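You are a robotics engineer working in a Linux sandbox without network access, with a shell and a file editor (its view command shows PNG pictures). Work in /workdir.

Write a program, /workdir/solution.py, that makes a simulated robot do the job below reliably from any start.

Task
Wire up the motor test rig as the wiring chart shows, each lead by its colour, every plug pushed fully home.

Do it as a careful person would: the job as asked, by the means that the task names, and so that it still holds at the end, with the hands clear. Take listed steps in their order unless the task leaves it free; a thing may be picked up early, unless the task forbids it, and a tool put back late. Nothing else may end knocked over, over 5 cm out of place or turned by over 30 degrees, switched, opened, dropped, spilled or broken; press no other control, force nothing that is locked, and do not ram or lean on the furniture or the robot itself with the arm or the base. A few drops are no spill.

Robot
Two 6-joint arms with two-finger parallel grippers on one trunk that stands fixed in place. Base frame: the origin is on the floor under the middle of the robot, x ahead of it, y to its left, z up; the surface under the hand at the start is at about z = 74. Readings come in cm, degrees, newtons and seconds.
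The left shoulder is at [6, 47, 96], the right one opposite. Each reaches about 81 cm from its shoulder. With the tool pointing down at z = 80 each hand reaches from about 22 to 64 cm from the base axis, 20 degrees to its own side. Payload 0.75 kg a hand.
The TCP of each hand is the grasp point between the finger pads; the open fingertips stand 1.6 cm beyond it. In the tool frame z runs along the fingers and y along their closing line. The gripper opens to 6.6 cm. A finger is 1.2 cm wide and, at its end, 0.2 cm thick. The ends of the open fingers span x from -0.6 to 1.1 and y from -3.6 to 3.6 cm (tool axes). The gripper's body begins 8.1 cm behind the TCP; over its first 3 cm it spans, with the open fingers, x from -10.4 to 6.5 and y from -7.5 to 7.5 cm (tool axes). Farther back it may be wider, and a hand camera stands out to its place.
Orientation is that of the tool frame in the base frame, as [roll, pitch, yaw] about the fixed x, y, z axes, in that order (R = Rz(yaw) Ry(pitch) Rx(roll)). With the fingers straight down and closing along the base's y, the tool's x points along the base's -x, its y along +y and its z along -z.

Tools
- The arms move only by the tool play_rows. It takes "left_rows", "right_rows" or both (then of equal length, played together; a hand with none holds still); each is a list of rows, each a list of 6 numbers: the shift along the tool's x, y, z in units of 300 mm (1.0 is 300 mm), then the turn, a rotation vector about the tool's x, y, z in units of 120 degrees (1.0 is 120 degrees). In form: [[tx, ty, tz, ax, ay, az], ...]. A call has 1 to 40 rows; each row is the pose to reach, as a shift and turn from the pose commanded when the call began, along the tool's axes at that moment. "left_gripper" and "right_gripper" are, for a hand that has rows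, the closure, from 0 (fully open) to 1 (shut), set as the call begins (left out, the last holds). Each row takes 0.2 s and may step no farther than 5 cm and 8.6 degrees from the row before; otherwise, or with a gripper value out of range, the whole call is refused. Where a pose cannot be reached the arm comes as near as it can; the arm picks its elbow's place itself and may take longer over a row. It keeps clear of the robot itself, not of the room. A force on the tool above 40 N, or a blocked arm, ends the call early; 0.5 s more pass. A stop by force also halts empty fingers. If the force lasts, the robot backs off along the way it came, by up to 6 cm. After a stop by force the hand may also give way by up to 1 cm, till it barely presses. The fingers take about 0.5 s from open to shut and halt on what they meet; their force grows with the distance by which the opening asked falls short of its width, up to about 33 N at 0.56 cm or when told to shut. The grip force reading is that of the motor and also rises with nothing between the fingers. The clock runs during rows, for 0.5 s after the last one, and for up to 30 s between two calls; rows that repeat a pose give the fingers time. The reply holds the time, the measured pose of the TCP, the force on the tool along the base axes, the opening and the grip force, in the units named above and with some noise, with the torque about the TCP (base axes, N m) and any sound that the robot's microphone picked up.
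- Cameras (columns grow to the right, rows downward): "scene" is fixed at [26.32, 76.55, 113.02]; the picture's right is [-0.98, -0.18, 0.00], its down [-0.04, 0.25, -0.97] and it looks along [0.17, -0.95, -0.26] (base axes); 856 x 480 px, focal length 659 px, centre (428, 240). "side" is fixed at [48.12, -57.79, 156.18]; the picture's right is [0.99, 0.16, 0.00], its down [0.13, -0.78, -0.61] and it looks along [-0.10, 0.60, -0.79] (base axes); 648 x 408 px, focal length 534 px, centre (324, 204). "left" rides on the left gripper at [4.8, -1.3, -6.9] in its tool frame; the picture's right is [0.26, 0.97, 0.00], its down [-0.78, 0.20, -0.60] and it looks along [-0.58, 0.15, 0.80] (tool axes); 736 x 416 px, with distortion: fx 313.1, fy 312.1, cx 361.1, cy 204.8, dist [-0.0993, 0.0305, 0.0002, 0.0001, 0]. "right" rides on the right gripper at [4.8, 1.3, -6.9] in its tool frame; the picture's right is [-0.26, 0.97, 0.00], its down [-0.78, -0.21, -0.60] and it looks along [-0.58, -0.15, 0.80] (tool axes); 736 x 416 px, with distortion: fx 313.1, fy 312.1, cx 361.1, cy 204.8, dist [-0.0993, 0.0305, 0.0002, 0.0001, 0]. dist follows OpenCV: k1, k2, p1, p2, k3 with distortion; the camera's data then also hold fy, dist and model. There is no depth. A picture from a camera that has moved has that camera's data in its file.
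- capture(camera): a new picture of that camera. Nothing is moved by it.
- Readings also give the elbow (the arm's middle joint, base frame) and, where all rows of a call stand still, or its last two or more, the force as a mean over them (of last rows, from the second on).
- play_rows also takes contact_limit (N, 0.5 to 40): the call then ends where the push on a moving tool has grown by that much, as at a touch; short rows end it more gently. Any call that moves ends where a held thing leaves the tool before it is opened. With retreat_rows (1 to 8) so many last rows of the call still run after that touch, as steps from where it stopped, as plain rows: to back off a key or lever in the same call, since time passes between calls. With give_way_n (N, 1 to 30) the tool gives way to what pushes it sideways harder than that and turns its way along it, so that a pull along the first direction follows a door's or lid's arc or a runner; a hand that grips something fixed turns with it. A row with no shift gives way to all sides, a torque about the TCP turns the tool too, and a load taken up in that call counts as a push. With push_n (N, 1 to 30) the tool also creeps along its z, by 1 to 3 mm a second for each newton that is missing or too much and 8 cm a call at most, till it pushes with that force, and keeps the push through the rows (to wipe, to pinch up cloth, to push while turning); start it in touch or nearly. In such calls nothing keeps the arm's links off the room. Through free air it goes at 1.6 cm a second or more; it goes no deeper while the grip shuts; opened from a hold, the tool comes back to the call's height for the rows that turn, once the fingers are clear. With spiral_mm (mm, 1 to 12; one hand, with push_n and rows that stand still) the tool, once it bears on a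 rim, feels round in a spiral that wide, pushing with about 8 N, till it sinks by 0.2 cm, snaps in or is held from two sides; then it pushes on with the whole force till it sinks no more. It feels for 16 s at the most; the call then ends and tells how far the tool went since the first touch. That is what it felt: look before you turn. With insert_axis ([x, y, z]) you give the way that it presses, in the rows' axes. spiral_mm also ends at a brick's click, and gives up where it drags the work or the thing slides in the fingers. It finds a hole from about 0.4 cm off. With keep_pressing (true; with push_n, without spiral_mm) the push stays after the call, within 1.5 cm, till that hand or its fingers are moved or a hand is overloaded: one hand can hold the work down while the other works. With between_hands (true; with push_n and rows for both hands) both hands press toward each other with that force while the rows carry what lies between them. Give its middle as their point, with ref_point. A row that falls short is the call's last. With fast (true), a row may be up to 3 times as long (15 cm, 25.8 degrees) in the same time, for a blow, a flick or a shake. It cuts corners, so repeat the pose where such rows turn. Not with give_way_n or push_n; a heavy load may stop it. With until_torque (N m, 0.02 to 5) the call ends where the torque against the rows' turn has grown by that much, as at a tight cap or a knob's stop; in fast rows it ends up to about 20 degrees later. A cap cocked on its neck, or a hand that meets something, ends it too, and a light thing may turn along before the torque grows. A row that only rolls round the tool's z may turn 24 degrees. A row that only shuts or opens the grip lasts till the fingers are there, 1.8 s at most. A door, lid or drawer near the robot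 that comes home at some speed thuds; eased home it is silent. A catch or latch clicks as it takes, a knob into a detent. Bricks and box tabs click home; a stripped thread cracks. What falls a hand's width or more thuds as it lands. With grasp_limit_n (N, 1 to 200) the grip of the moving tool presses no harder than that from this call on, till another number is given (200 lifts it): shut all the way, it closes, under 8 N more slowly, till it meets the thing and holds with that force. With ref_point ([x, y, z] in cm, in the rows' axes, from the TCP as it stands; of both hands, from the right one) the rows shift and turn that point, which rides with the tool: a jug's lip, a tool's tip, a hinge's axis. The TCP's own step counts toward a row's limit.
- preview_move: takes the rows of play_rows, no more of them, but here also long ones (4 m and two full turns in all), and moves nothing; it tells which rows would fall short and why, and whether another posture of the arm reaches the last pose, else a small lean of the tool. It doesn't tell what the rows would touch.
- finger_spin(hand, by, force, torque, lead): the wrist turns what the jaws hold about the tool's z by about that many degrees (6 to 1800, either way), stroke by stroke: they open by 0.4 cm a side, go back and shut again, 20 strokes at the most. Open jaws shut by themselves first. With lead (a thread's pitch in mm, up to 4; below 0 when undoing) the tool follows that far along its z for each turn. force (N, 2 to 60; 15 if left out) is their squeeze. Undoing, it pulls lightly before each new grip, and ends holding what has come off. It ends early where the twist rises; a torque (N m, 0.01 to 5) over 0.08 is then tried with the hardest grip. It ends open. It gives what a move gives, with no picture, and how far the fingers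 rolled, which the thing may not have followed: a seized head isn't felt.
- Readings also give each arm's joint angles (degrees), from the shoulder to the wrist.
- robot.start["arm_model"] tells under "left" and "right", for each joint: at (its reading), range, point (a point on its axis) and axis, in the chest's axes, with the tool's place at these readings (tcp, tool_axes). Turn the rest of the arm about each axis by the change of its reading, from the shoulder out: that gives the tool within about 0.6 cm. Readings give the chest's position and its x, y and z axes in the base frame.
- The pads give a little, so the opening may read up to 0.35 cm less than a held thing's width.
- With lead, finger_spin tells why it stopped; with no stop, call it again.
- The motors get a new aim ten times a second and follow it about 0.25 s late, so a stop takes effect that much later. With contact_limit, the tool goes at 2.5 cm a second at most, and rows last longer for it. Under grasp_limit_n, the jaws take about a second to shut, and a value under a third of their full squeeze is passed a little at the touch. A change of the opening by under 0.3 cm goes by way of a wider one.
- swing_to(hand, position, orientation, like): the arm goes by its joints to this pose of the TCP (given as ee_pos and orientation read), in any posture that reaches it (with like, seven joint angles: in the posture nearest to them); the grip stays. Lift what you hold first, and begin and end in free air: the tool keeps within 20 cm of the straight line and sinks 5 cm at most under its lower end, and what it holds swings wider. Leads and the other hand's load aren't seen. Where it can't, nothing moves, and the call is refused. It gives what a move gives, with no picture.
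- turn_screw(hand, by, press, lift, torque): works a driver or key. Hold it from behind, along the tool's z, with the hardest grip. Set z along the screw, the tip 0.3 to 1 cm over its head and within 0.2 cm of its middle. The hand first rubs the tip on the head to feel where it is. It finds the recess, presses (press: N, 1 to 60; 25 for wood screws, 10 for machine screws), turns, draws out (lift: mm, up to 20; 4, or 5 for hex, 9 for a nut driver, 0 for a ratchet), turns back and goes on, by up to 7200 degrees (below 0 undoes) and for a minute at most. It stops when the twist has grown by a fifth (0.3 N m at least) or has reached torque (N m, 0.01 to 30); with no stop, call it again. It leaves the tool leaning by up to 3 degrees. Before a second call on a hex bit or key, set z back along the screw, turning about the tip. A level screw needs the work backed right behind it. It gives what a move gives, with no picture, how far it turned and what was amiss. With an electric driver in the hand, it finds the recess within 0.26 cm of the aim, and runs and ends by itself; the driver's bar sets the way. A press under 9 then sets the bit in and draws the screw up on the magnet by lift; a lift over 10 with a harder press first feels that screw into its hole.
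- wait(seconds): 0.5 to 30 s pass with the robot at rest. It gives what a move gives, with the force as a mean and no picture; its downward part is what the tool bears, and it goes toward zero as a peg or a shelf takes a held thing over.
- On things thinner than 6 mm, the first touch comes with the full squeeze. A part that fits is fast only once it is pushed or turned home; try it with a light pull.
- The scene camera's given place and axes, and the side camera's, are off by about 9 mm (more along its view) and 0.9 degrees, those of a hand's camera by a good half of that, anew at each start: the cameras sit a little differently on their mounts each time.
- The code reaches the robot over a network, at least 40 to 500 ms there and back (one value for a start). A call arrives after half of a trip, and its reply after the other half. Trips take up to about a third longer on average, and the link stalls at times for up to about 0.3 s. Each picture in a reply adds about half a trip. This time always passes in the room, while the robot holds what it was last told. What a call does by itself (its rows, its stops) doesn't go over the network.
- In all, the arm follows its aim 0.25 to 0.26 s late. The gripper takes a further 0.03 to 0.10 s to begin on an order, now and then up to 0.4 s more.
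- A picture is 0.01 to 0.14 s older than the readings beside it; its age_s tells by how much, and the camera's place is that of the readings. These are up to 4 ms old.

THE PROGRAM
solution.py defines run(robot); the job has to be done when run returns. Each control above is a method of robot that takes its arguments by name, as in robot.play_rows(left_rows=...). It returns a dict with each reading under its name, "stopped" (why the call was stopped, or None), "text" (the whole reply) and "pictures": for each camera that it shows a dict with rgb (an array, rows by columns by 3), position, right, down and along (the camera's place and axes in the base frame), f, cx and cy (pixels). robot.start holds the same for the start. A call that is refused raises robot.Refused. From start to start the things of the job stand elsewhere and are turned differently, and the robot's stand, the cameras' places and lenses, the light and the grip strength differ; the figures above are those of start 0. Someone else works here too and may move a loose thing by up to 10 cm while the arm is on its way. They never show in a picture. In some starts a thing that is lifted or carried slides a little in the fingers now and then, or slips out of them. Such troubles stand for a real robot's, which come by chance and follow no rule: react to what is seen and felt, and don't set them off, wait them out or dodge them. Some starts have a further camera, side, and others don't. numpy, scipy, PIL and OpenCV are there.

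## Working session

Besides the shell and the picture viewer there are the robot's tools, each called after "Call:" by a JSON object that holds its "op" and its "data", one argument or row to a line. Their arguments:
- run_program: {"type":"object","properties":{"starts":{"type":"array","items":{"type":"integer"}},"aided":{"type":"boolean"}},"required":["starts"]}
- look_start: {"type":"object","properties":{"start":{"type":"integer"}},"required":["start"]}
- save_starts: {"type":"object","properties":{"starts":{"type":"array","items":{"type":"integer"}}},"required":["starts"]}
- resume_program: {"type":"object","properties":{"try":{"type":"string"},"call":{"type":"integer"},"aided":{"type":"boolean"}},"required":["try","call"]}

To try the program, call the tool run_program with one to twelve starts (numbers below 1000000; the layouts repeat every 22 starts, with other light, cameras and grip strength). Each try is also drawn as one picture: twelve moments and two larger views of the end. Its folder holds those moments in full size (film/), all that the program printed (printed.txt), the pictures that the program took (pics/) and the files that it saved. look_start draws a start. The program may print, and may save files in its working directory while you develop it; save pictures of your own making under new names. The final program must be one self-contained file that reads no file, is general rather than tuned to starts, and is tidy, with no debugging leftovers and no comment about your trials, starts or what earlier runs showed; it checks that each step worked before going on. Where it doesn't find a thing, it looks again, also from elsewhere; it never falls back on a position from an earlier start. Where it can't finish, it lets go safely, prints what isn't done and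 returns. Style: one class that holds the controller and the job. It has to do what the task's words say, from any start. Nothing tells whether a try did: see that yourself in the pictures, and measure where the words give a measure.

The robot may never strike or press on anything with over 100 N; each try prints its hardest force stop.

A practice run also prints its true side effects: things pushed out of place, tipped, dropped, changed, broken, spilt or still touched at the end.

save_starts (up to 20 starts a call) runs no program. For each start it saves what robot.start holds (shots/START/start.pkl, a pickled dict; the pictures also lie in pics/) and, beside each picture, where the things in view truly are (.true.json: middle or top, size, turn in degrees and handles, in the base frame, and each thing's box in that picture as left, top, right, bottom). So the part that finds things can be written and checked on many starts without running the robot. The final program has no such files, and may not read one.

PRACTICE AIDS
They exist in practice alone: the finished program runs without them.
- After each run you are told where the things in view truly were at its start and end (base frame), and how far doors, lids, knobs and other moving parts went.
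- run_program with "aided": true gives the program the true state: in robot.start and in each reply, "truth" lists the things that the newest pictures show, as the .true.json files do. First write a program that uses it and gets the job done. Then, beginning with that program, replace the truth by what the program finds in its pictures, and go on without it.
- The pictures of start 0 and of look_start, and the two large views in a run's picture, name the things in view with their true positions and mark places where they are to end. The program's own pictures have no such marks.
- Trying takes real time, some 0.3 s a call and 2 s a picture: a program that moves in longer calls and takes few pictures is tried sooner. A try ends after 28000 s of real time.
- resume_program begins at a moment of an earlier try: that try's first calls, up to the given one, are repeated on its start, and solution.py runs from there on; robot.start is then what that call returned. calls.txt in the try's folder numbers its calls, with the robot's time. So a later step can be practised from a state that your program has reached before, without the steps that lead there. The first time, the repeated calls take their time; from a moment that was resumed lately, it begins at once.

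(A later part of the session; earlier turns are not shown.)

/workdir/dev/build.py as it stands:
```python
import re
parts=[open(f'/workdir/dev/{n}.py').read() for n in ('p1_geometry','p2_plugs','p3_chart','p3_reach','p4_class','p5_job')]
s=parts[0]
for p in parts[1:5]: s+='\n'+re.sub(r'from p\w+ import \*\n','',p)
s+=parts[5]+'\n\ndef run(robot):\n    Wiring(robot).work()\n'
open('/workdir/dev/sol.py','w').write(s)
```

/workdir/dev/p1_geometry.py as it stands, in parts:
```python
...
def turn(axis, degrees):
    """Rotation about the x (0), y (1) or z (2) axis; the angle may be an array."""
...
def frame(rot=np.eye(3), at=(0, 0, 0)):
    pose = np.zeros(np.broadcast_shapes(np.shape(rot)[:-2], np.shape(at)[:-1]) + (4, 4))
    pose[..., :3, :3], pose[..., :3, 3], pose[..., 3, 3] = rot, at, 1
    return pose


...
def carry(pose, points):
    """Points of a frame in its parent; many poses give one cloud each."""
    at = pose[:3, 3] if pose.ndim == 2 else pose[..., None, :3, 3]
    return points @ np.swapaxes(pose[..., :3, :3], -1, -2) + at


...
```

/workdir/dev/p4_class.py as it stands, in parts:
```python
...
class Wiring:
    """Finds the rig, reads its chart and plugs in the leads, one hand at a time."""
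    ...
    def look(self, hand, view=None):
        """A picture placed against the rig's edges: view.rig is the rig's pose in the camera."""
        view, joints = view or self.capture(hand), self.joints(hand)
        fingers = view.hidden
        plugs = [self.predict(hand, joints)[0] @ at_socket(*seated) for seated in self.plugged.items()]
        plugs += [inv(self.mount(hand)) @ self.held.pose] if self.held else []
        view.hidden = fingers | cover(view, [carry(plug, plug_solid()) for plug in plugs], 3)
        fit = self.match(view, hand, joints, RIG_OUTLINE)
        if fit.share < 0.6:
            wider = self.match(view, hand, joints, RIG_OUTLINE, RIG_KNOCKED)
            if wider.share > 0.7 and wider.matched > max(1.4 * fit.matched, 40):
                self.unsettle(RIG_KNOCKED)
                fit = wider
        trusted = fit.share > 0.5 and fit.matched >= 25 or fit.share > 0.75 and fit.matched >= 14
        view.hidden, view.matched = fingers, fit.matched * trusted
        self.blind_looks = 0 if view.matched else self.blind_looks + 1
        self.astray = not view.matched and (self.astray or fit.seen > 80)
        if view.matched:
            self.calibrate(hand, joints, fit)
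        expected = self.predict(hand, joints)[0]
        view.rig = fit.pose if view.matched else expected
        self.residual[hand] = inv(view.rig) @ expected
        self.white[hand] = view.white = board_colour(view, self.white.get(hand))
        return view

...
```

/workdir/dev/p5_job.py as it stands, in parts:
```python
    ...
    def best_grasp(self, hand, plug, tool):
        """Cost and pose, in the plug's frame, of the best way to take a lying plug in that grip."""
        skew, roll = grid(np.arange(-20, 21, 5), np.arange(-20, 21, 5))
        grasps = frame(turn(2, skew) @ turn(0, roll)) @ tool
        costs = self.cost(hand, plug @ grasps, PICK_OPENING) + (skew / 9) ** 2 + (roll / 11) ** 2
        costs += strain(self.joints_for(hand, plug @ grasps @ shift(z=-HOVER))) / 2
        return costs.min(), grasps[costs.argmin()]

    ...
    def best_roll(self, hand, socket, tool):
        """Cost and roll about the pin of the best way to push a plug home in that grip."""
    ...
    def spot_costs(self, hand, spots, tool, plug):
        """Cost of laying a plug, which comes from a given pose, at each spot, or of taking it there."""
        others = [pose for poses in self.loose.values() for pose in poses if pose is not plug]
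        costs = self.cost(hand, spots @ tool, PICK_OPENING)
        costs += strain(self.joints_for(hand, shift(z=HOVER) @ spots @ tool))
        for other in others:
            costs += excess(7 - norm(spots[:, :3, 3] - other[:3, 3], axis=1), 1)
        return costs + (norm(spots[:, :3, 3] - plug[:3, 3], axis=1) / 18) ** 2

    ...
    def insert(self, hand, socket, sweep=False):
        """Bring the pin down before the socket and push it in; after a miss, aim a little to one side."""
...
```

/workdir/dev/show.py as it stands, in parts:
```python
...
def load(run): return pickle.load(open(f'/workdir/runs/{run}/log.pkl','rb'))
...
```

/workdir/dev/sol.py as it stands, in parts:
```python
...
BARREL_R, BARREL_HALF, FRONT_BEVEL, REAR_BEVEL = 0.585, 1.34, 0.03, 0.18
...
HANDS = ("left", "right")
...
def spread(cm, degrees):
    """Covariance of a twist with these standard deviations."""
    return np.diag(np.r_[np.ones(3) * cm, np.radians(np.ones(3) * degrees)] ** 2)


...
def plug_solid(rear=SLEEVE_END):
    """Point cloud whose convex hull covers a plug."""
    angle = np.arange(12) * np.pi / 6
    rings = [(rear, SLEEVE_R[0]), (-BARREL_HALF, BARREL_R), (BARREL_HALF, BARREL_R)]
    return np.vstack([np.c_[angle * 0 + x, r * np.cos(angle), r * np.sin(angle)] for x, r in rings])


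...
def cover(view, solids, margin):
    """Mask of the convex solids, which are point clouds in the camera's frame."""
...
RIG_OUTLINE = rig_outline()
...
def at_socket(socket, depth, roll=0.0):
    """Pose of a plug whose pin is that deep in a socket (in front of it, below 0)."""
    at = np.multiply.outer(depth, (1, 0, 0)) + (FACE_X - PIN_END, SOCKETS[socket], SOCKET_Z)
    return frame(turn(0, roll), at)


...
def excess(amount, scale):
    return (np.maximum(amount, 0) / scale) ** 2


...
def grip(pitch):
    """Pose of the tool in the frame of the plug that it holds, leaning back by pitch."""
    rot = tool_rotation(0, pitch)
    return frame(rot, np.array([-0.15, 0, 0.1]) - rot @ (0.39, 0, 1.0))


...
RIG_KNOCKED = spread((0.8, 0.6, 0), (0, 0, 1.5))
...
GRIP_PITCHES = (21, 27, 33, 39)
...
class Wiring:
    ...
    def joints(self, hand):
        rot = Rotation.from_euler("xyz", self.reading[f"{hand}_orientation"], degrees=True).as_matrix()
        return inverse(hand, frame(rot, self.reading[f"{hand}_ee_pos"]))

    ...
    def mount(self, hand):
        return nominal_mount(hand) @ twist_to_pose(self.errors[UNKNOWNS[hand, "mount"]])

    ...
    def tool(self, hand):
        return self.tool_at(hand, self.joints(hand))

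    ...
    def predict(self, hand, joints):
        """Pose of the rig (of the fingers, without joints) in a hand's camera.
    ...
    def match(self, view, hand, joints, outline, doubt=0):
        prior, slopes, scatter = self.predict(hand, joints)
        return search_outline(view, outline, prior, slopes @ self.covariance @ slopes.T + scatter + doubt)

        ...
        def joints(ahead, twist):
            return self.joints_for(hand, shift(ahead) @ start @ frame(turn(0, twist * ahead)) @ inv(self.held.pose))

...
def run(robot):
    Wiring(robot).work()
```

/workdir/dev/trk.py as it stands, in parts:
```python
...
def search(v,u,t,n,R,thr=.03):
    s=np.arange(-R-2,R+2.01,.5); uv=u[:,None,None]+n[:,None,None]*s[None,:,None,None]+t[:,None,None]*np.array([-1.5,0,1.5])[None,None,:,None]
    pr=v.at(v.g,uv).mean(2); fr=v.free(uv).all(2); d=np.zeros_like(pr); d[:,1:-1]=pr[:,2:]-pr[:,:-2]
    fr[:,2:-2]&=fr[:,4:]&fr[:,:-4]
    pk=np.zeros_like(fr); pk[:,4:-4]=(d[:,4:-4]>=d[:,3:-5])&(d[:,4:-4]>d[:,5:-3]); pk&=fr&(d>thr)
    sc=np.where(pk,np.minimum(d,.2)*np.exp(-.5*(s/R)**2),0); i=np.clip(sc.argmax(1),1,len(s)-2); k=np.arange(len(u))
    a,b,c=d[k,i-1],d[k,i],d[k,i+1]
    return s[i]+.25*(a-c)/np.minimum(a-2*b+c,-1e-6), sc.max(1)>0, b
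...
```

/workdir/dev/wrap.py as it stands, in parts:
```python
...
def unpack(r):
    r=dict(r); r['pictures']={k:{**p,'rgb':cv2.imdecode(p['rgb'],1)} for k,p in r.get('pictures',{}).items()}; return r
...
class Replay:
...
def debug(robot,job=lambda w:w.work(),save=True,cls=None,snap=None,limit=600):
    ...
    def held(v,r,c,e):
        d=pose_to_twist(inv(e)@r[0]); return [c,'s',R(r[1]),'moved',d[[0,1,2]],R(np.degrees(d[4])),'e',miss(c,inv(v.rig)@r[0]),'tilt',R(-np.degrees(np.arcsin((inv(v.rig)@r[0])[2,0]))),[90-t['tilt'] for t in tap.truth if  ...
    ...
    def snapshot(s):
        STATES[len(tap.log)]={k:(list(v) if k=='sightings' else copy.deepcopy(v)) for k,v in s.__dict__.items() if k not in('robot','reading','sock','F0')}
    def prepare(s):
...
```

Call:
{"op": "run_program", "data": {
  "starts": [2020,2002,2004,2006,2009,2016,2019,2023],
  "aided": true
}}

```text
start 2020: the program did not end by itself; ended at 1112 s after 376 calls; force stops 0; side effects: none; picture: runs/025_start2020/film.png
truly, at the start (base frame, cm): red test lead middle [26.3, 20.5, 75.7]; red plug middle [24.3, 7.2, 76.0], turned 179.0 degrees; red plug middle [27.9, 7.1, 76.0], turned 0.0 degrees; yellow test lead middle [25.8, -16.9, 75.7]; yellow plug middle [24.2, -3.4, 76.0], turned 0.0 degrees; yellow plug middle [27.8, -3.5, 76.0], turned 179.0 degrees; black test lead middle [33.3, 23.5, 75.6]; black plug middle [31.3, 7.1, 76.0], turned 0.0 degrees; black plug middle [34.9, 7.0, 76.0], turned 0.0 degrees; green test lead middle [32.8, -16.9, 75.7]; green plug middle [31.2, -3.5, 76.0], turned 176.0 degrees; green plug middle [34.8, -3.6, 76.0], turned 179.0 degrees; blue test lead middle [39.8, -17.0, 75.7]; blue plug middle [38.2, -3.6, 76.0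], turned 179.0 degrees; blue plug middle [41.8, -3.6, 76.0], turned 179.0 degrees; motor test rig middle [38.5, 1.7, 81.0], turned -91.0 degrees
truly, at the end (base frame, cm): red test lead middle [31.6, 20.5, 77.5]; red plug middle [44.5, 15.2, 79.4], turned -92.0 degrees; red plug middle [44.6, 25.8, 79.4], turned -166.0 degrees; yellow test lead middle [37.7, -2.7, 79.0]; yellow plug middle [44.4, 10.0, 79.4], turned -92.0 degrees; yellow plug middle [44.3, 1.3, 79.4], turned -86.0 degrees; black test lead middle [32.1, 14.0, 76.9]; black plug middle [44.2, -3.5, 79.4], turned 91.0 degrees; black plug middle [44.6, 31.4, 79.4], turned -93.0 degrees; green test lead middle [33.9, -12.5, 77.8]; green plug middle [44.2, -8.3, 79.4], turned -90.0 degrees; green plug middle [44.0, -22.2, 79.4], turned -91.0 degrees; blue test lead middle [33.1, -21.9, 78.5]; blue plug middle [44.1, -13.1, 79.4], turned -92.0 degrees; blue plug middle [44.0, -27.5, 79.4], turned -91.0 degrees
Setback: voltmeter - is out of reach in this grip
Setback: the plug is not where it was
All ten plugs are home.
calls 376 clock 1111.3 real 3327

start 2002: the program did not end by itself; ended at 126 s after 67 calls; force stops 0; side effects: rig green lead b is still touched; picture: runs/025_start2002/film.png
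truly, at the start (base frame, cm): red test lead middle [35.6, 10.3, 75.7]; red plug middle [33.8, -3.1, 76.0], turned 180.0 degrees; red plug middle [37.4, -3.1, 76.0], turned 1.0 degrees; yellow test lead middle [35.7, -27.1, 75.7]; yellow plug middle [33.8, -13.7, 76.0], turned 0.0 degrees; yellow plug middle [37.5, -13.7, 76.0], turned 180.0 degrees; black test lead middle [42.6, 13.4, 75.6]; black plug middle [40.8, -3.1, 76.0], turned 0.0 degrees; black plug middle [44.4, -3.0, 76.0], turned 0.0 degrees; green test lead middle [42.7, -27.0, 75.7]; green plug middle [40.8, -13.7, 76.0], turned 177.0 degrees; green plug middle [44.4, -13.7, 76.0], turned 180.0 degrees; blue test lead middle [49.7, -27.0, 75.7]; blue plug middle [47.8, -13.6, 76.0], turned 180.0 degrees; blue plug middle [51.4, -13.6, 76.0], turned 179.0 degrees; motor test rig middle [48.1, -8.3, 81.0], turned -90.0 degrees
truly, at the end (base frame, cm): red test lead middle [35.6, 10.3, 75.7]; red plug middle [33.8, -3.1, 76.0], turned 180.0 degrees; red plug middle [37.4, -3.1, 76.0], turned 170.0 degrees; yellow test lead middle [35.7, -27.1, 75.7]; yellow plug middle [33.8, -13.7, 76.0], turned 1.0 degrees; yellow plug middle [37.4, -13.7, 76.0], turned 179.0 degrees; black test lead middle [42.6, 13.4, 75.6]; black plug middle [40.8, -3.1, 76.0], turned 0.0 degrees; black plug middle [44.4, -3.0, 76.0], turned 0.0 degrees; green test lead middle [40.1, -30.3, 78.7]; green plug middle [39.6, -13.9, 76.0], turned 2.0 degrees; green plug middle [48.7, -32.2, 83.4], turned 85.0 degrees; blue test lead middle [44.0, -32.1, 77.4]; blue plug middle [46.1, -13.8, 76.0], turned -10.0 degrees; blue plug middle [53.9, -37.4, 79.4], turned 90.0 degrees; motor test rig middle [48.1, -8.3, 81.0], turned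 -90.0 degrees

start 2004: the simulator could not run this start; take another

start 2006: the simulator could not run this start; take another

start 2009: the simulator could not run this start; take another

start 2016: the simulator could not run this start; take another

start 2019: the simulator could not run this start; take another

start 2023: the simulator could not run this start; take another
```

```bash
cd /workdir; df -h /workdir /tmp | cat; free -m; nproc; ps aux --sort=-%cpu | head -8 | cut -c1-200; du -sh runs; ls -la runs/025_*; tail -n 5 runs/025_start2002/debug.txt runs/025_start2002/calls.txt | cut -c1-250; tail -n 3 runs/025_start2020/calls.txt | cut -c1-250
```

```text
Filesystem      Size  Used Avail Use% Mounted on
/dev/vda        252G  7.9G   74G  10% /
/dev/vda        252G  7.9G   74G  10% /
               total        used        free      shared  buff/cache   available
Mem:            3987         267        3803          13          80        3719
Swap:              0           0           0
2
USER       PID %CPU %MEM    VSZ   RSS TTY      STAT START   TIME COMMAND
root        48  1.4  0.0      0     0 ?        S    Dec21   8:29 [kswapd0]
root         1  0.8  0.3  68268 13896 ?        S<Ll Dec21   5:04 /process_api --firecracker-init --addr 0.0.0.0:2024 --max-ws-buffer-size 32768 --block-local-connections --log-vsock-port 5002 --contro
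root      9396  0.1  0.0      0     0 ?        I    03:29   0:02 [kworker/0:1-cgroup_pidlist_destroy]
root       302  0.1  0.0      0     0 ?        I<   Dec21   0:40 [kworker/1:1H-kblockd]
root     17378  0.0  0.0      0     0 ?        I    03:58   0:00 [kworker/1:2-mm_percpu_wq]
root     16315  0.0  0.0      0     0 ?        I    03:52   0:00 [kworker/0:2-events]
4.5G	runs
runs/025_start2002:
total 1340
drwxr-xr-x  4 agent agent    4096 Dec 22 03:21 .
drwxr-xr-x 63 agent agent    4096 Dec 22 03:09 ..
-rw-r--r--  1 agent agent    1301 Jan  1  1970 calls.txt
-rw-r--r--  1 agent agent    7807 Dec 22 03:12 debug.txt
drwxr-xr-x  2 agent agent    4096 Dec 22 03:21 film
-rw-r--r--  1 agent agent 1336658 Jan  1  1970 film.png
drwxr-xr-x  2 agent agent    4096 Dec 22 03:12 pics
-rw-r--r--  1 agent agent       0 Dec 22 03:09 printed.txt
-rw-r--r--  1 agent agent     962 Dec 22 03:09 solution.py

runs/025_start2004:
total 32
drwxr-xr-x  4 agent agent 4096 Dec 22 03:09 .
drwxr-xr-x 63 agent agent 4096 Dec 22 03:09 ..
drwxr-xr-x  2 agent agent 4096 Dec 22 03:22 .link
-rw-r--r--  1 agent agent 8396 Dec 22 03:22 debug.txt
drwxr-xr-x  2 agent agent 4096 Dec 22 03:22 pics
-rw-r--r--  1 agent agent    0 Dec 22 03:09 printed.txt
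-rw-r--r--  1 agent agent  962 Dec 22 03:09 solution.py

runs/025_start2006:
total 32
drwxr-xr-x  4 agent agent 4096 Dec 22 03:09 .
drwxr-xr-x 63 agent agent 4096 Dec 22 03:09 ..
drwxr-xr-x  2 agent agent 4096 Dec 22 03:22 .link
-rw-r--r--  1 agent agent 8595 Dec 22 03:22 debug.txt
drwxr-xr-x  2 agent agent 4096 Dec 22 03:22 pics
-rw-r--r--  1 agent agent    0 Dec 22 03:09 printed.txt
-rw-r--r--  1 agent agent  962 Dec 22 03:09 solution.py

runs/025_start2009:
total 28
drwxr-xr-x  4 agent agent 4096 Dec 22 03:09 .
drwxr-xr-x 63 agent agent 4096 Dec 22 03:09 ..
drwxr-xr-x  2 agent agent 4096 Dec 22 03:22 .link
-rw-r--r--  1 agent agent 7849 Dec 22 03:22 debug.txt
drwxr-xr-x  2 agent agent 4096 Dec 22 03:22 pics
-rw-r--r--  1 agent agent    0 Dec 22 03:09 printed.txt
-rw-r--r--  1 agent agent  962 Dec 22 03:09 solution.py

runs/025_start2016:
total 28
drwxr-xr-x  4 agent agent 4096 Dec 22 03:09 .
drwxr-xr-x 63 agent agent 4096 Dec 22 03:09 ..
drwxr-xr-x  2 agent agent 4096 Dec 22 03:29 .link
-rw-r--r--  1 agent agent 7682 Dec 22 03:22 debug.txt
drwxr-xr-x  2 agent agent 4096 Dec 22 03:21 pics
-rw-r--r--  1 agent agent    0 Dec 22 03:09 printed.txt
-rw-r--r--  1 agent agent  962 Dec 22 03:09 solution.py

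runs/025_start2019:
total 72
drwxr-xr-x  4 agent agent  4096 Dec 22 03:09 .
drwxr-xr-x 63 agent agent  4096 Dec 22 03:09 ..
drwxr-xr-x  2 agent agent 16384 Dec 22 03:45 .link
-rw-r--r--  1 agent agent 29478 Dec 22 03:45 debug.txt
drwxr-xr-x  2 agent agent  4096 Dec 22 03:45 pics
-rw-r--r--  1 agent agent    38 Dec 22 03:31 printed.txt
-rw-r--r--  1 agent agent   962 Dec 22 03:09 solution.py

runs/025_start2020:
total 926696
drwxr-xr-x  4 agent agent      4096 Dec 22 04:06 .
drwxr-xr-x 63 agent agent      4096 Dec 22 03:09 ..
-rw-r--r--  1 agent agent      7968 Jan  1  1970 calls.txt
-rw-r--r--  1 agent agent     44677 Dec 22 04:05 debug.txt
drwxr-xr-x  2 agent agent      4096 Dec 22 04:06 film
-rw-r--r--  1 agent agent   1334221 Jan  1  1970 film.png
drwxr-xr-x  2 agent agent     12288 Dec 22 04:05 pics
-rw-r--r--  1 agent agent       145 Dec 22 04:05 printed.txt
-rw-r--r--  1 agent agent       962 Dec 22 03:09 solution.py
-rw-r--r--  1 agent agent 947504992 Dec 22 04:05 states.pkl

runs/025_start2023:
total 36
drwxr-xr-x  4 agent agent 4096 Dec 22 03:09 .
drwxr-xr-x 63 agent agent 4096 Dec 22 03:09 ..
drwxr-xr-x  2 agent agent 4096 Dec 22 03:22 .link
-rw-r--r--  1 agent agent 8233 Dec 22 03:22 debug.txt
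drwxr-xr-x  2 agent agent 4096 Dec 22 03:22 pics
-rw-r--r--  1 agent agent   52 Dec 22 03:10 printed.txt
-rw-r--r--  1 agent agent  962 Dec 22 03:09 solution.py
==> runs/025_start2002/debug.txt <==
[64]  glide [-3.87 -5.57  6.85] err [-0.24 -0.08 -0.13]
[65]  look right 102 0.95 at [-4.13 -5.64  6.72] res [ 0.01 -0.06 -0.03] [ 0.1 -0.   0. ]
[65]    find_held green s 0.91 moved [-0.05 -0.01  0.06] -0.5 e [ 0.06  0.18 -0.09] tilt -0.56 [0]
[65]   via [array([-4.1, -5.6,  9. ])]
[66]  travel right [  0.05 -23.36   9.3 ] err [-0.18  0.08 -0.06] q [ 29. -61. 103. -38.  32.  56.]

==> runs/025_start2002/calls.txt <==
63 119.0 s play_rows
64 120.7 s play_rows
65 120.8 s capture
66 125.8 s play_rows
67 126.3 s capture
374 1103.5 s play_rows
375 1104.8 s capture
376 1111.3 s play_rows
```

```bash
cd /workdir; rm runs/025_start2020/states.pkl; sed -i "s/not in('robot','reading','sock','F0')/not in('robot','reading','sock','F0','first_view')/" dev/wrap.py; grep -c first_view dev/wrap.py; grep -B22 -A32 "in this grip" runs/025_start2020/debug.txt | cut -c1-170
```

```text
1
[38]  glide [ -4.13 -15.91   4.6 ] err [-0.08  0.05  0.01]
[39]  glide [ -4.13 -15.91   3.1 ] err [-0.1  -0.15 -0.04]
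[40]  glide [ -4.13 -15.91   2.1 ] err [-0.09 -0.06  0.23]
[41]  fingers 2.23 0.0
[42]  glide [ -5.46 -14.88   6.7 ] err [0.04 0.17 0.23]
[43]  look right 141 0.9 at [ -5.42 -14.67   7.  ] res [ 0.04  0.07 -0.03] [-0.09  0.02 -0.11]
[43]    find_plugs blue [ -3.29 -13.77] -14/-0 s0.93 e[ 0.05 -0.07 -0.42]
[43] PLAN voltmeter - right from [ -3.29 -13.77] -14 pitch 39 skew,roll [-0.  0.] spot None
[44]  travel right [ -7.58 -12.69   5.59] err [ 0.12 -0.16 -0.26] q [ 71. -47.  94. -52.  55. 119.]
[45]  look right 129 0.95 at [ -7.45 -12.85   5.34] res [ 0.01  0.06 -0.01] [-0.12  0.05  0.02]
[45]    find_plugs blue [-1.04 -5.41] 74/-0 s1.00 e[ 0.01  0.06 -0.01] [ -2.85 -13.84] -12/-0 s0.63 e[ 0.49 -0.11 -0.42]
[45]    room_beside [0.85 0.85]
[46]  glide [ -5.35 -13.33   4.27] err [-0.    0.02 -0.05]
[47]  glide [ -4.49 -13.5    3.18] err [0.05 0.07 0.12]
[48]  look right 81 0.91 at [ -4.4  -13.39   3.32] res [ 0.04  0.03 -0.01] [-0.05  0.02 -0.07]
[49]  glide [ -3.33 -13.77   2.33] err [ 0.03  0.07 -0.  ]
[50]  glide [ -2.84 -13.89   1.71] err [-0.15  0.13  0.27]
[51]  glide [ -2.84 -13.89   1.71] err [-0.12  0.15  0.26]
[52]  fingers 1.07 30.7
[53]  glide [ -2.85 -13.65   6.96] err [ 0.01 -0.35 -0.6 ]
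[54]  look right 123 0.97 at [ -2.87 -14.05   6.38] res [0.03 0.07 0.01] [-0.12  0.05 -0.01]
[54]    find_held blue s 0.91 moved [-1.24  0.01  0.38] -3.89 e [-0.12  0.1   0.01] tilt -3.62 [-4]
[54] SETBACK connect RuntimeError('voltmeter - is out of reach in this grip')
[55]  travel right [ -2.85 -13.65   6.79] err [0.16 0.14 0.2 ] q [ 65. -49.  93. -54.  52. 113.]
[56]  look right 151 0.98 at [ -2.66 -13.45   7.09] res [0.1  0.01 0.07] [ 0.02  0.11 -0.09]
[57]  glide [ -2.85 -13.65   4.29] err [-0.16 -0.07 -0.21]
[58]  glide [ -2.85 -13.65   2.79] err [0.13 0.09 0.17]
[59]  glide [ -2.85 -13.65   1.79] err [0.18 0.29 0.32]
[60]  fingers 1.98 0.2
[61]  glide [ -5.81 -12.69   5.83] err [-0.11 -0.52 -0.1 ]
[62]  look right 122 0.97 at [ -5.96 -13.24   5.63] res [0.01 0.04 0.01] [-0.06  0.04 -0.01]
[62]    find_plugs blue [-1.25 -6.15] 67/0 s1.00 e[-0.16 -0.   -0.01] [ -2.77 -13.06] 3/0 s0.82 e[ 0.5  -0.01 -0.51]
[62] PLAN voltmeter - right from [ -2.77 -13.06] 3 pitch 39 skew,roll [-0.  0.] spot None
[63]  travel right [ -7.19 -13.27   5.59] err [-0.04  0.08 -0.02] q [ 70. -53. 104. -64.  42. 116.]
[64]  look right 143 1.0 at [ -7.22 -13.11   5.58] res [ 0.01 -0.03  0.01] [0.04 0.02 0.06]
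[64]    find_plugs blue [-1.22 -6.11] 68/-0 s1.00 e[-0.14  0.04 -0.01] [ -2.65 -12.94] 4/0 s0.66 e[ 0.61  0.12 -0.51]
[64]    room_beside [0.85 2.25]
[65]  glide [ -5.18 -13.45   4.27] err [ 0.04  0.09 -0.05]
[66]  glide [ -4.3  -13.38   3.18] err [-0.02 -0.11 -0.09]
[67]  look right 108 0.97 at [ -4.3  -13.49   3.09] res [ 0.02 -0.02 -0.  ] [0.04 0.02 0.  ]
[68]  glide [ -3.97 -13.3    2.33] err [ 0.03 -0.02  0.01]
[69]  glide [ -3.47 -13.28   1.71] err [-0.31  0.12  0.23]
[70]  glide [ -3.47 -13.28   1.71] err [-0.01  0.2   0.1 ]
[71]  fingers 1.07 33.2
[72]  glide [ -3.37 -13.05   6.77] err [ 0.06 -0.35 -0.33]
[73]  look right 183 0.97 at [ -3.32 -13.47   6.45] res [0.02 0.05 0.02] [-0.15  0.06  0.09]
[73]    find_held blue s 0.78 moved [-0.48 -0.01  0.4 ] -4.88 e [-0.17  0.05 -0.03] tilt -4.78 [-5]
[73]   via [array([ -3.3, -13.5,   9. ])]
[74]  travel right [  0.26 -28.21   8.57] err [-0.06  0.1   0.12] q [ 56. -50. 101. -57.  71.  76.]
[75]  UNSETTLE 0.8
[75]  look right 57 0.81 at [  0.15 -28.46   8.52] res [-0.05 -0.07 -0.04] [-0.04 -0.16  0.15]
[75]    find_held blue s 0.73 moved [-0.02  0.02  0.02] -0.05 e [-0.26  0.05 -0.06] tilt 0.46 [0]
[76]    pin [-2.31  0.08  0.97] dF [-7.55 -9.84  1.6 ] |F| 12.83 dq [-0.85  5.96 -2.56 -2.07 -1.69  3.34]
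[77]    pin [-2.   -0.02  0.05] dF [ 0.6  0.5 -0.2] |F| 12.05 dq [-0.46  1.57 -0.56 -0.59 -0.69  0.83]
[78]  look right 37 0.76 at [  1.55 -28.13   4.59] res [ 0.03 -0.05  0.02] [ 0.07  0.03 -0.02]
```

```bash
cd /workdir; cat > dev/v3.py <<'E'
import sys; sys.path.insert(0,'/workdir/dev')
from wrap import *
D=pickle.load(open('/workdir/runs/024_start2020/log.pkl','rb'))
class R: start=unpack(D['start'])
w=Wiring(R)
L=[(48.1,-8.3,0),(47.9,4.9,-3),(42.6,-7.2,0),(46.2,-2.1,3),(46.7,-2.5,4),(48,11.7,-2),(40.4,2.8,-1),(46.7,-7.3,2),(46.9,-6.7,5),(50.6,-7.7,0),(47.1,-14.4,4),(42,-16.4,3),(48.9,4.7,0),(49.5,-4.8,0),(46.9,15,5),(39.6,-5,3),(51.1,-9,2),(47.6,2.1,-2),(38.5,1.7,-1),(49.8,-3.9,0),(43.5,7.9,0),(48.2,-1.6,-1)]
P={'voltmeter -':(3.2,-5.5,89),'voltmeter +':(-3.7,-5.5,89),'motor S-':(-2.2,-5.9,84),'motor S+':(-7.6,-5.7,90),'supply -':(-3.7,5.9,-90),'supply +':(-10.7,5.9,-90),'ammeter IN':(-14.3,5.9,-90),'motor -':(-7.3,5.9,-90),'motor +':(-10.7,-5.6,90),'ammeter OUT':(-14.3,-5.6,90)}
print(list(P))
for k,(x,y,a) in enumerate(L):
    w.rig_guess=frame(turn(2,a),(x,y,75.4)); o=[]; w.plugged={}
    for s,(px,py,h) in P.items():
        plug=frame(turn(2,h),(px,py,BARREL_R)); opts=[]
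        for hand,p in product(HANDS,GRIP_PITCHES):
            g=w.best_grasp(hand,plug,grip(p))[0]; c,r=w.best_roll(hand,s,grip(p)); opts.append((g+c+((p-27)/7)**2,g,c,hand[0],p,r))
        t,g,c,hd,p,r=min(opts); o.append(f'{hd}{p} {g:4.1f}+{c:4.1f}'); w.plugged[s]=1.77
        if k==18 and s=='voltmeter -': print([(round(a[1],1),round(a[2],1),*a[3:]) for a in opts[4:]])
    print(f'{k:2}','|'.join(o))
E
python3 dev/v3.py; grep -h "PLAN.*spot (" runs/02[1345]*/debug.txt | cut -c1-150
```

```text
['voltmeter -', 'voltmeter +', 'motor S-', 'motor S+', 'supply -', 'supply +', 'ammeter IN', 'motor -', 'motor +', 'ammeter OUT']
 0 r33  6.8+ 3.0|r27  0.0+ 0.2|r27  0.0+ 0.1|r27  0.0+ 0.1|l27  0.2+ 0.5|l39  0.0+ 0.2|l27  0.0+ 0.4|r21  7.3+ 0.1|r27  0.0+ 0.2|r39  0.0+ 1.1
 1 r33  5.9+ 2.7|r27  0.0+ 0.1|r27  0.0+ 0.1|r27  0.0+ 0.4|l27  0.0+ 1.6|l39  0.0+ 0.5|l27  0.0+ 0.1|l27  0.0+ 1.8|r33  0.0+ 4.0|l27  9.5+ 5.8
 2 r39 11.6+ 0.7|r27  0.0+ 0.2|r27  0.0+ 0.1|r27  0.0+ 0.1|l27  0.0+ 0.6|l39  0.3+ 0.2|l27  0.1+ 0.1|r21  5.7+ 0.1|r27  0.2+ 0.1|r33  0.2+ 1.8
 3 r33  6.7+ 3.0|r27  0.0+ 0.1|r27  0.0+ 0.1|r27  0.0+ 0.1|l33  0.0+ 0.4|l39  0.2+ 0.2|l27  0.2+ 0.1|l33  0.0+ 4.6|r27  0.0+ 0.6|r39  0.0+ 3.7
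 4 r33  6.1+ 3.0|r27  0.0+ 0.2|r27  0.0+ 0.1|r27  0.0+ 0.1|l27  0.0+ 0.9|l39  0.3+ 0.2|l27  0.2+ 0.1|l33  0.0+ 5.7|r27  0.0+ 0.7|r39  0.0+ 3.6
 5 r33  5.2+ 2.1|r33  0.5+ 0.1|r33  0.5+ 0.5|r33  0.0+ 2.0|l27  0.0+ 1.1|l33  0.0+ 3.1|l27  0.0+ 0.2|l27  0.0+ 0.2|l21  1.2+ 0.1|l33  3.2+ 1.1
 6 r21  4.2+18.6|r27  0.0+ 0.1|r27  0.0+ 0.1|r27  0.0+ 0.1|l33  0.0+ 0.7|l39  0.0+ 0.3|l27  0.4+ 0.1|l27  0.0+ 0.5|r27  0.2+ 0.7|r39  0.6+ 4.9
 7 r33  6.8+ 3.1|r27  0.0+ 0.2|r27  0.0+ 0.1|r27  0.0+ 0.1|l27  0.0+ 0.5|l39  0.1+ 0.2|l27  0.0+ 0.1|r21  6.7+ 0.1|r27  0.0+ 0.1|r39  0.0+ 1.0
 8 r33  5.5+ 3.3|r27  0.0+ 0.2|r27  0.0+ 0.1|r27  0.0+ 0.1|l27  0.0+ 0.5|l39  0.3+ 0.2|l27  0.0+ 0.1|r21  6.0+ 0.1|r27  0.0+ 0.2|r39  0.0+ 1.2
 9 r33  5.7+ 3.0|r27  0.0+ 0.2|r27  0.0+ 0.1|r27  0.0+ 0.1|l27  0.5+ 0.5|l39  0.0+ 0.2|l27  0.0+ 0.7|r21 10.2+ 0.2|r27  0.0+ 0.5|r39  0.0+ 2.8
10 r33  4.6+ 3.7|r27  0.0+ 0.6|r27  0.0+ 0.2|r27  0.0+ 0.1|l33  1.0+ 0.1|l39  0.0+ 0.2|l27  0.0+ 1.2|r21  0.6+ 0.1|r27  0.0+ 0.1|r33  0.0+ 1.1
11 r33  6.1+ 3.6|r27  0.0+ 0.7|r27  0.0+ 0.2|r27  0.0+ 0.2|l33  0.4+ 0.1|l33  0.0+ 2.6|r27  0.4+ 0.2|r27  0.1+ 0.1|r27  0.0+ 0.1|r33  0.0+ 1.2
12 r33  5.2+ 2.7|r27  0.0+ 0.1|r27  0.0+ 0.1|r27  0.0+ 0.6|l33  0.0+ 0.9|l39  0.0+ 0.3|l27  0.0+ 0.1|l33  0.0+ 1.7|r33  0.0+ 5.4|l21  8.9+10.3
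13 r33  6.2+ 3.0|r27  0.0+ 0.1|r27  0.0+ 0.1|r27  0.0+ 0.1|l27  0.0+ 0.6|l39  0.0+ 0.2|l27  0.0+ 0.2|l39  0.0+16.9|r27  0.0+ 0.8|r39  0.0+ 4.1
14 r39 21.1+ 0.2|r33  2.0+ 0.1|r33  2.3+ 1.9|l21  1.5+ 0.6|l27  0.0+ 1.4|l39  0.0+ 0.8|l27  0.2+ 0.2|l27  0.0+ 0.1|l21  0.9+ 0.1|l33  3.7+ 1.1
15 r39 12.0+ 0.6|r27  0.0+ 0.2|r27  0.0+ 0.1|r27  0.1+ 0.1|l27  0.0+ 0.7|l39  0.6+ 0.2|l27  1.5+ 0.1|l27  0.0+ 3.2|r27  0.2+ 0.1|r33  0.5+ 1.7
16 r33  4.8+ 3.3|r27  0.0+ 0.2|r27  0.0+ 0.1|r27  0.0+ 0.1|l33  0.4+ 0.1|l39  0.0+ 0.2|l27  0.0+ 1.1|r21  7.3+ 0.2|r27  0.0+ 0.4|r39  0.0+ 2.0
17 r33  6.7+ 2.7|r27  0.0+ 0.1|r27  0.0+ 0.1|r27  0.0+ 0.2|l33  0.0+ 0.8|l39  0.0+ 0.3|l27  0.0+ 0.1|l27  0.0+ 3.4|r27  0.0+ 2.6|r39  0.3+14.8
[(np.float64(4.9), np.float64(18.6), 'r', 21, np.float64(-45.0)), (np.float64(9.5), np.float64(18.5), 'r', 27, np.float64(-45.0)), (np.float64(inf), np.float64(2.7), 'r', 33, np.float64(-5.0)), (np.float64(inf), np.float64(0.2), 'r', 39, np.float64(-5.0))]
18 r21  4.9+18.6|r27  0.0+ 0.1|r27  0.0+ 0.1|r27  0.2+ 0.1|l33  0.0+ 0.6|l39  0.2+ 0.2|l27  1.9+ 0.1|l27  0.2+ 0.5|r27  0.2+ 0.4|r33  2.9+ 5.2
19 r33  6.0+ 2.9|r27  0.0+ 0.1|r27  0.0+ 0.1|r27  0.0+ 0.1|l27  0.0+ 0.7|l39  0.0+ 0.2|l27  0.0+ 0.2|l39  0.0+13.7|r27  0.0+ 1.2|r39  0.0+ 5.6
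20 r33  6.3+ 2.7|r27  0.0+ 0.1|r27  0.0+ 0.1|r27  0.0+ 0.4|l27  0.0+ 1.5|l39  0.0+ 0.4|l27  0.2+ 0.1|l27  0.0+ 0.2|l21  3.4+ 0.1|l21  2.5+ 9.3
21 r33  6.9+ 2.8|r27  0.0+ 0.1|r27  0.0+ 0.1|r27  0.0+ 0.1|l33  0.0+ 0.5|l39  0.0+ 0.2|l27  0.0+ 0.1|l33  0.0+ 6.7|r27  0.0+ 1.2|r39  0.0+ 6.9
[325] PLAN ammeter OUT right from [-14.36  -5.34] 90 pitch 27 skew,roll [-0.  0.] spot (array([-12.,  -4.]), 0)
[355] PLAN ammeter OUT right from [-14.27  -5.3 ] 90 pitch 27 skew,roll [-0.  0.] spot (array([-12.,  -4.]), 0)
[293] PLAN motor - left from [-7.33  6.12] -90 pitch 27 skew,roll [-0.  0.] spot (array([-8.,  4.]), 0)
[253] PLAN motor - left from [-7.34  6.16] -91 pitch 27 skew,roll [-0.  0.] spot (array([-8.,  4.]), 0)
[269] PLAN motor - left from [-7.35  6.4 ] -95 pitch 27 skew,roll [-0.  0.] spot (array([-8.,  4.]), 0)
[316] PLAN ammeter OUT right from [-14.32  -5.25] 89 pitch 27 skew,roll [-0.  0.] spot (array([-12.,  -4.]), 0)
[254] PLAN motor - left from [-7.31  6.1 ] -91 pitch 27 skew,roll [-0.  0.] spot (array([-8.,  4.]), 0)
[64] PLAN voltmeter - left from [3.14 4.38] 85 pitch 21 skew,roll [ -0. -15.] spot (array([ -4., -12.]), 0)
[24] PLAN voltmeter - right from [ 3.15 -5.63] 93 pitch 21 skew,roll [-10. -20.] spot (array([ -4., -16.]), -40)
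```

```bash
cd /workdir; python3 - <<'E'
def sub(f,a,b,n=1):
    s=open(f).read(); assert s.count(a)==n,(f,a,s.count(a)); open(f,'w').write(s.replace(a,b))
G,C,J='dev/p1_geometry.py','dev/p4_class.py','dev/p5_job.py'
sub(C,'fit.share > 0.75 and fit.matched >= 14','fit.share > 0.7 and fit.matched >= 10')
sub(J,'''            costs += excess(7 - norm(spots[:, :3, 3] - other[:3, 3], axis=1), 1)
''','''            along, aside, _ = carry(inv(other), spots[:, :3, 3]).T
            costs += excess(7 - np.hypot(along, aside), 1) + excess(4 - np.abs(aside), 1) * (np.abs(along + 12) < 12)
''')
sub(J,'''        """Cost of laying a plug, which comes from a given pose, at each spot, or of taking it there."""
''','''        """Cost of laying a plug, which comes from a given pose, at each spot, or of taking it there.

        Spots near other loose plugs are dear, and so are those behind them, where their cables run.
        """
''')
E
python3 dev/build.py; cat > dev/v4.py <<'E'
import sys; sys.path.insert(0,'/workdir/dev')
from wrap import *
import sol
D=pickle.load(open('/workdir/runs/024_start2020/log.pkl','rb'))
sol.Wiring.edges_in_sight=lambda s,h,t:np.full(len(t),100)
D['log']=D['log'][:52]
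try: debug(Replay(D),save=False)
except BaseException as e: print(repr(e))
E
python3 dev/v4.py 2>&1 | grep -A40 "^\[36\]" | grep -v Trace | cut -c1-150 | head -28
```

```text
[36]  travel right [  0.17 -27.83   8.99] err [-0.02  0.12 -0.11] q [ 53. -47.  91. -44.  79.  64.]
[37]  look right 35 0.76 at [  0.07 -27.84   8.85] res [-0.03  0.05 -0.05] [-0.1  -0.1  -0.04]
[37]    find_held blue s 0.92 moved [ 0.01 -0.01 -0.03] 0.39 e [-0.13  0.22 -0.07] tilt 1.22 [0]
[38]    pin [-2.57  0.11  1.07] dF [-8.55 -9.94  1.11] |F| 11.05 dq [-0.27  4.06 -0.19 -2.3  -3.65  3.42]
[39]    pin [-2.09 -0.1   0.05] dF [-1.29 -2.41  0.6 ] |F| 13.7 dq [-0.66  2.03 -1.13 -0.4  -0.26  0.28]
[40]  look right 0 0.88 at [  1.27 -27.82   4.96] res [ 0.  0. -0.] [-0. -0.  0.]
[40]    find_held blue s 0.9 moved [-0.01  0.01  0.  ] 0.42 e [-0.21  0.33 -0.05] tilt 0.36 [-1]
[41]    pin [-1.31  0.02  0.03] dF [-1.5   0.39 -0.4 ] |F| 14.24 dq [-0.63  0.61 -1.02 -0.82 -0.09 -0.36]
[42]    pin [-0.9   0.05 -0.03] dF [-0.1  0.2 -1. ] |F| 13.25 dq [-0.44  0.33 -0.67 -0.12 -0.15 -0.35]
[43]  look right 0 0.81 at [  2.45 -27.76   4.86] res [ 0. -0.  0.] [-0.  0.  0.]
[43]    find_held blue s 0.9 moved [ 0.  0. -0.] -0.3 e [-0.22  0.27 -0.14] tilt -0.38 [-2]
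[44]    pin [-0.37  0.    0.11] dF [-0.99 -1.31 -0.6 ] |F| 14.63 dq [-0.63  0.23 -0.96 -0.02  0.32 -1.49]
[45]    pin [-0.   -0.07 -0.1 ] dF [-1.9  -0.91 -0.2 ] |F| 15.05 dq [-0.45  0.65 -0.79 -0.07  0.04 -0.04]
[46]    pin [ 0.06 -0.01 -0.21] dF [-12.18  -3.56   3.11] |F| 25.33 dq [-0.13  0.6  -1.05  0.61  0.7  -0.19]
[47]    pin [-1.35 -0.    0.03] dF [ 29.66  24.55 -15.93] |F| 17.03 dq [ 1.51 -2.53  4.39 -0.46 -2.06  1.9 ]
[48]  look right 0 0.75 at [  1.99 -27.86   4.94] res [-0. -0.  0.] [ 0.  0. -0.]
[48]    find_held blue s 0.9 moved [ 0.01 -0.   -0.02] -0.48 e [-0.26  0.28 -0.18] tilt -0.65 [-2]
[49]    pin [-1.45 -0.01  0.05] dF [-18.97 -22.4   12.92] |F| 15.22 dq [ 0.03  0.61 -1.11  0.85  1.39 -0.57]
[50]    pin [-0.83  0.03  0.1 ] dF [-18.78 -21.8   12.42] |F| 14.53 dq [-0.61  0.49 -1.18 -0.17  0.23 -0.77]
[51]  look right 0 0.87 at [  2.52 -27.76   5.  ] res [-0.  0. -0.] [ 0.  0. -0.]
[51]    find_held blue s 0.88 moved [-0.01  0.    0.01] 0.29 e [-0.26  0.36 -0.11] tilt 0.07 [-1]
[51] SETBACK connect RuntimeError('voltmeter - is not made out')
Setback: voltmeter - is not made out
[52]  glide [ -0.98 -27.76   5.  ] err [-0.02 -0.   -0.09]
[52]   via [array([ -3. , -27.8,  13. ]), array([ 1. , -5.5, 13. ])]
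[52] SETBACK free_hands StopIteration()
  File "/workdir/dev/sol.py", line 1523, in <genexpr>
    any(self.attempt(self.free_hands) for _ in range(3))
```

```bash
cd /workdir; cat > dev/v4.py <<'E'
import sys; sys.path.insert(0,'/workdir/dev')
from wrap import *
import sol
D=pickle.load(open(f'/workdir/runs/{sys.argv[1]}/log.pkl','rb')); G,S=pickle.load(open(f'/workdir/runs/{sys.argv[1]}/states.pkl','rb'))
class R: start=unpack(D['start'])
L=open(f'/workdir/runs/{sys.argv[1]}/debug.txt').read().split('\n')
import re
for i,l in enumerate(L):
    m=re.match(r'\[(\d+)\]  look (\w+) (\d+) ([\d.]+)',l)
    if not m or (int(m[3]) and 'UNSETTLE 0.8' not in L[i-1]) or float(m[4])==0: continue
    n,hand=int(m[1]),m[2]; k=max(j for j in S if j<n)
    w=Wiring(R); w.__dict__.update(S[k]); w.reading=[x[2] for x in D['log'][:n] if x[0]!='capture'][-1]
    class Rb:
        def capture(camera): return unpack(D['log'][n-1][2])
    w.robot=Rb; view=w.capture(hand); joints=w.joints(hand)
    plugs = [w.predict(hand, joints)[0] @ at_socket(*seated) for seated in w.plugged.items()]
    plugs += [inv(w.mount(hand)) @ w.held.pose] if w.held else []
    view.hidden = view.hidden | cover(view, [carry(plug, plug_solid()) for plug in plugs], 3)
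    o=[]; e=w.predict(hand,joints)[0]; t=w.tool(hand)[:3,3]
    for d in (0,spread(0.15,0.15),RIG_KNOCKED):
        f=w.match(view,hand,joints,RIG_OUTLINE,d); o.append(f'{f.matched}/{f.seen} {carry(inv(f.pose)@e,t)-t}')
    print(n,hand,'held' if w.held else '',t.round(1),' | '.join(o))
E
for r in 024_start2020 021_start226 021_start1670 023_start1670 021_start1443 021_start1101 018_start455; do echo $r; python3 dev/v4.py $r; done
```

```text
024_start2020
40 right held [  1.3 -27.9   5. ] 13/29 [-0.02  0.04  0.02] | 20/25 [-0.13 -0.16  0.02] | 22/25 [-0.07 -0.32  0.01]
43 right held [  2.4 -27.8   4.9] 16/32 [ 0.01 -0.    0.  ] | 28/30 [-0.03 -0.22  0.02] | 25/31 [ 0.01 -0.26  0.  ]
48 right held [  2.  -27.9   4.9] 13/34 [ 0.01 -0.    0.09] | 23/29 [-0.04 -0.2   0.11] | 21/28 [ 0.01 -0.28  0.08]
51 right held [  2.5 -27.8   5. ] 18/34 [0.03 0.   0.01] | 27/31 [-0.01 -0.25  0.03] | 27/31 [ 0.04 -0.31  0.  ]
339 right  [-13.8  -6.7   3.3] 23/34 [-0.06 -0.01 -0.02] | 22/34 [-0.1   0.01 -0.04] | 22/34 [-0.09 -0.08 -0.02]
021_start226
37 right held [ -0.1 -27.9   8.9] 11/64 [ 0.    0.02 -0.01] | 53/60 [-0.22 -0.22 -0.14] | 51/61 [-0.25 -0.16 -0.09]
237 left  [-13.2   9.4   6. ] 6/12 [ 0.02 -0.01  0.01] | 6/12 [ 0.02 -0.02  0.03] | 7/13 [ 0.09 -0.05  0.01]
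297 right  [-10.9  -8.9   5.7] 22/41 [-0.04  0.01  0.01] | 35/40 [-0.13  0.13  0.04] | 35/41 [-0.21  0.2   0.04]
021_start1670
215 left  [-14.6   7.6   3.5] 10/22 [-0.02 -0.   -0.01] | 14/21 [-0.12 -0.09  0.03] | 13/21 [-0.16 -0.14  0.01]
278 right  [-10.7  -6.7   3.4] 12/14 [0.01 0.   0.01] | 12/14 [0.01 0.   0.01] | 13/14 [-0.02 -0.01  0.02]
312 left  [-15.4  -8.3   5.8] 8/12 [-0.03  0.   -0.02] | 11/12 [-0.07  0.07 -0.01] | 11/12 [-0.11  0.04 -0.  ]
315 left  [-15.2  -6.2   3.7] 1/11 [-0.02  0.   -0.02] | 1/10 [-0.02  0.   -0.04] | 1/10 [-0.14  0.01 -0.  ]
320 left held [-14.7  -5.7   6.6] 13/18 [-0.02  0.   -0.02] | 17/20 [-0.08  0.11  0.  ] | 17/20 [-0.12  0.15  0.01]
023_start1670
121 right  [-7.1 -6.5  3.5] 21/28 [-0.01  0.01  0.01] | 23/28 [-0.06 -0.01  0.05] | 21/28 [-0.05 -0.01  0.02]
276 right  [-10.7  -6.7   3.3] 11/13 [0.02 0.01 0.02] | 11/13 [0.02 0.   0.03] | 12/13 [0.12 0.01 0.  ]
319 left  [-15.2  -8.5   6.3] 11/15 [-0.06  0.05 -0.01] | 13/15 [-0.09  0.08 -0.02] | 12/15 [-0.15  0.08  0.  ]
021_start1443
40 right held [  1.1 -28.6   5.2] 29/49 [-0.06  0.07 -0.13] | 42/51 [-0.    0.12 -0.18] | 41/51 [ 0.    0.13 -0.16]
157 right  [-8.4 -6.9  3.3] 13/15 [0.02 0.   0.02] | 13/16 [-0.   -0.    0.04] | 13/15 [0.06 0.08 0.01]
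269 left  [-14.2   8.    3.5] 13/13 [ 0.01 -0.01  0.01] | 13/13 [ 0.   -0.01  0.02] | 13/13 [ 0.04 -0.15  0.  ]
348 right  [-10.6  -6.6   3.4] 10/10 [0.04 0.01 0.03] | 10/10 [0.03 0.   0.06] | 9/10 [0.19 0.01 0.  ]
021_start1101
229 left  [-15.9   7.8   3.2] 9/10 [ 0. -0.  0.] | 9/10 [ 0. -0.  0.] | 9/10 [-0.02 -0.07  0.  ]
327 right  [-14.4  -8.5   6.5] 21/30 [-0.02  0.01 -0.  ] | 21/30 [-0.03  0.01 -0.  ] | 23/30 [-0.07  0.08 -0.  ]
369 left  [-13.6   3.    3.4] 11/11 [-0.05  0.04 -0.04] | 11/11 [-0.06  0.07 -0.06] | 11/11 [-0.26 -0.07 -0.01]
018_start455
188 left  [-10.4   7.6   3.3] 17/26 [-0.    0.01 -0.02] | 19/26 [ 0.    0.01 -0.03] | 18/26 [ 0.05  0.37 -0.02]
214 left  [-13.    9.1   6.1] 12/12 [-0.    0.   -0.01] | 12/12 [-0.01 -0.   -0.01] | 12/12 [-0.01  0.01 -0.  ]
292 right held [-10.8  -5.7   6.8] 10/13 [0.01 0.01 0.01] | 11/13 [-0.03  0.08  0.04] | 10/13 [0.03 0.24 0.  ]
313 right  [-13.2  -9.3   5.7] 8/9 [-0.02 -0.   -0.01] | 8/9 [-0.02  0.   -0.03] | 8/9 [-0.12  0.05 -0.  ]
```

```bash
cd /workdir; cat > dev/v5.py <<'E'
import sys; sys.path.insert(0,'/workdir/dev')
from wrap import *
import sol,re
for run in sys.argv[1:]:
  D=pickle.load(open(f'/workdir/runs/{run}/log.pkl','rb')); G,S=pickle.load(open(f'/workdir/runs/{run}/states.pkl','rb'))
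  class R: start=unpack(D['start'])
  L=open(f'/workdir/runs/{run}/debug.txt').read().split('\n'); N=0; w=Wiring(R); small=[]
  for i,l in enumerate(L):
    m=re.match(r'\[(\d+)\]  look (\w+) (\d+) ([\d.]+)',l)
    if not m or float(m[4])==0 or int(m[1])<23: continue
    n,hand=int(m[1]),m[2]; k=max(j for j in S if j<n)
    w.__dict__.update(S[k]); w.reading=[x[2] for x in D['log'][:n] if x[0]!='capture'][-1]
    class Rb:
        def capture(camera): return unpack(D['log'][n-1][2])
    w.robot=Rb; view=w.capture(hand); joints=w.joints(hand)
    plugs = [w.predict(hand, joints)[0] @ at_socket(*seated) for seated in w.plugged.items()]
    plugs += [inv(w.mount(hand)) @ w.held.pose] if w.held else []
    view.hidden = view.hidden | cover(view, [carry(plug, plug_solid()) for plug in plugs], 3)
    e=w.predict(hand,joints)[0]; t=w.tool(hand)[:3,3]; N+=1
    F=[w.match(view,hand,joints,RIG_OUTLINE,d) for d in (0,spread(0.15,0.15))]; P=[carry(inv(f.pose)@e,t)-t for f in F]
    if F[1].matched>1.12*F[0].matched+1 or F[0].matched>1.12*F[1].matched+1:
        ee=re.search(r'e \[(.*?)\]',L[i+1]) if 'find_held' in L[i+1] else None
        print(' ',n,hand,t.round(1),' | '.join(f'{f.matched}/{f.seen} {p}' for f,p in zip(F,P)),ee and ee[1])
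    else: small.append(norm(P[1]-P[0]))
  print(run,N,'looks; others differ by',np.percentile(small,[50,90,100]))
E
(python3 dev/v5.py 021_start1559 021_start226 023_start1670 > /tmp/a.txt &  python3 dev/v5.py 021_start1101 023_start1332 024_start2020 > /tmp/b.txt; wait); cat /tmp/a.txt /tmp/b.txt
```

```text
  258 left [-7.3  7.4  3.4] 16/23 [-0.05 -0.05  0.  ] | 21/24 [-0.05 -0.08 -0.02] None
021_start1559 112 looks; others differ by [0.01 0.05 0.14]
  37 right [ -0.1 -27.9   8.9] 11/64 [ 0.    0.02 -0.01] | 53/60 [-0.22 -0.22 -0.14]  0.03  0.19 -0.05
  297 right [-10.9  -8.9   5.7] 22/41 [-0.04  0.01  0.01] | 35/40 [-0.13  0.13  0.04] None
021_start226 94 looks; others differ by [0.01 0.06 0.12]
023_start1670 83 looks; others differ by [0.01 0.05 0.1 ]
021_start1101 94 looks; others differ by [0.01 0.05 0.08]
023_start1332 88 looks; others differ by [0.02 0.04 0.1 ]
  37 right [  0.2 -27.7   8.9] 35/46 [-0.02 -0.09 -0.01] | 43/44 [-0.01 -0.29 -0.01] -0.13  0.22 -0.07
  40 right [  1.3 -27.9   5. ] 13/29 [-0.02  0.04  0.02] | 20/25 [-0.13 -0.16  0.02] -0.21  0.33 -0.05
  43 right [  2.4 -27.8   4.9] 16/32 [ 0.01 -0.    0.  ] | 28/30 [-0.03 -0.22  0.02] -0.22  0.27 -0.14
  48 right [  2.  -27.9   4.9] 13/34 [ 0.01 -0.    0.09] | 23/29 [-0.04 -0.2   0.11] -0.26  0.28 -0.18
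  51 right [  2.5 -27.8   5. ] 18/34 [0.03 0.   0.01] | 27/31 [-0.01 -0.25  0.03] -0.26  0.36 -0.11
024_start2020 82 looks; others differ by [0.01 0.04 0.06]
```

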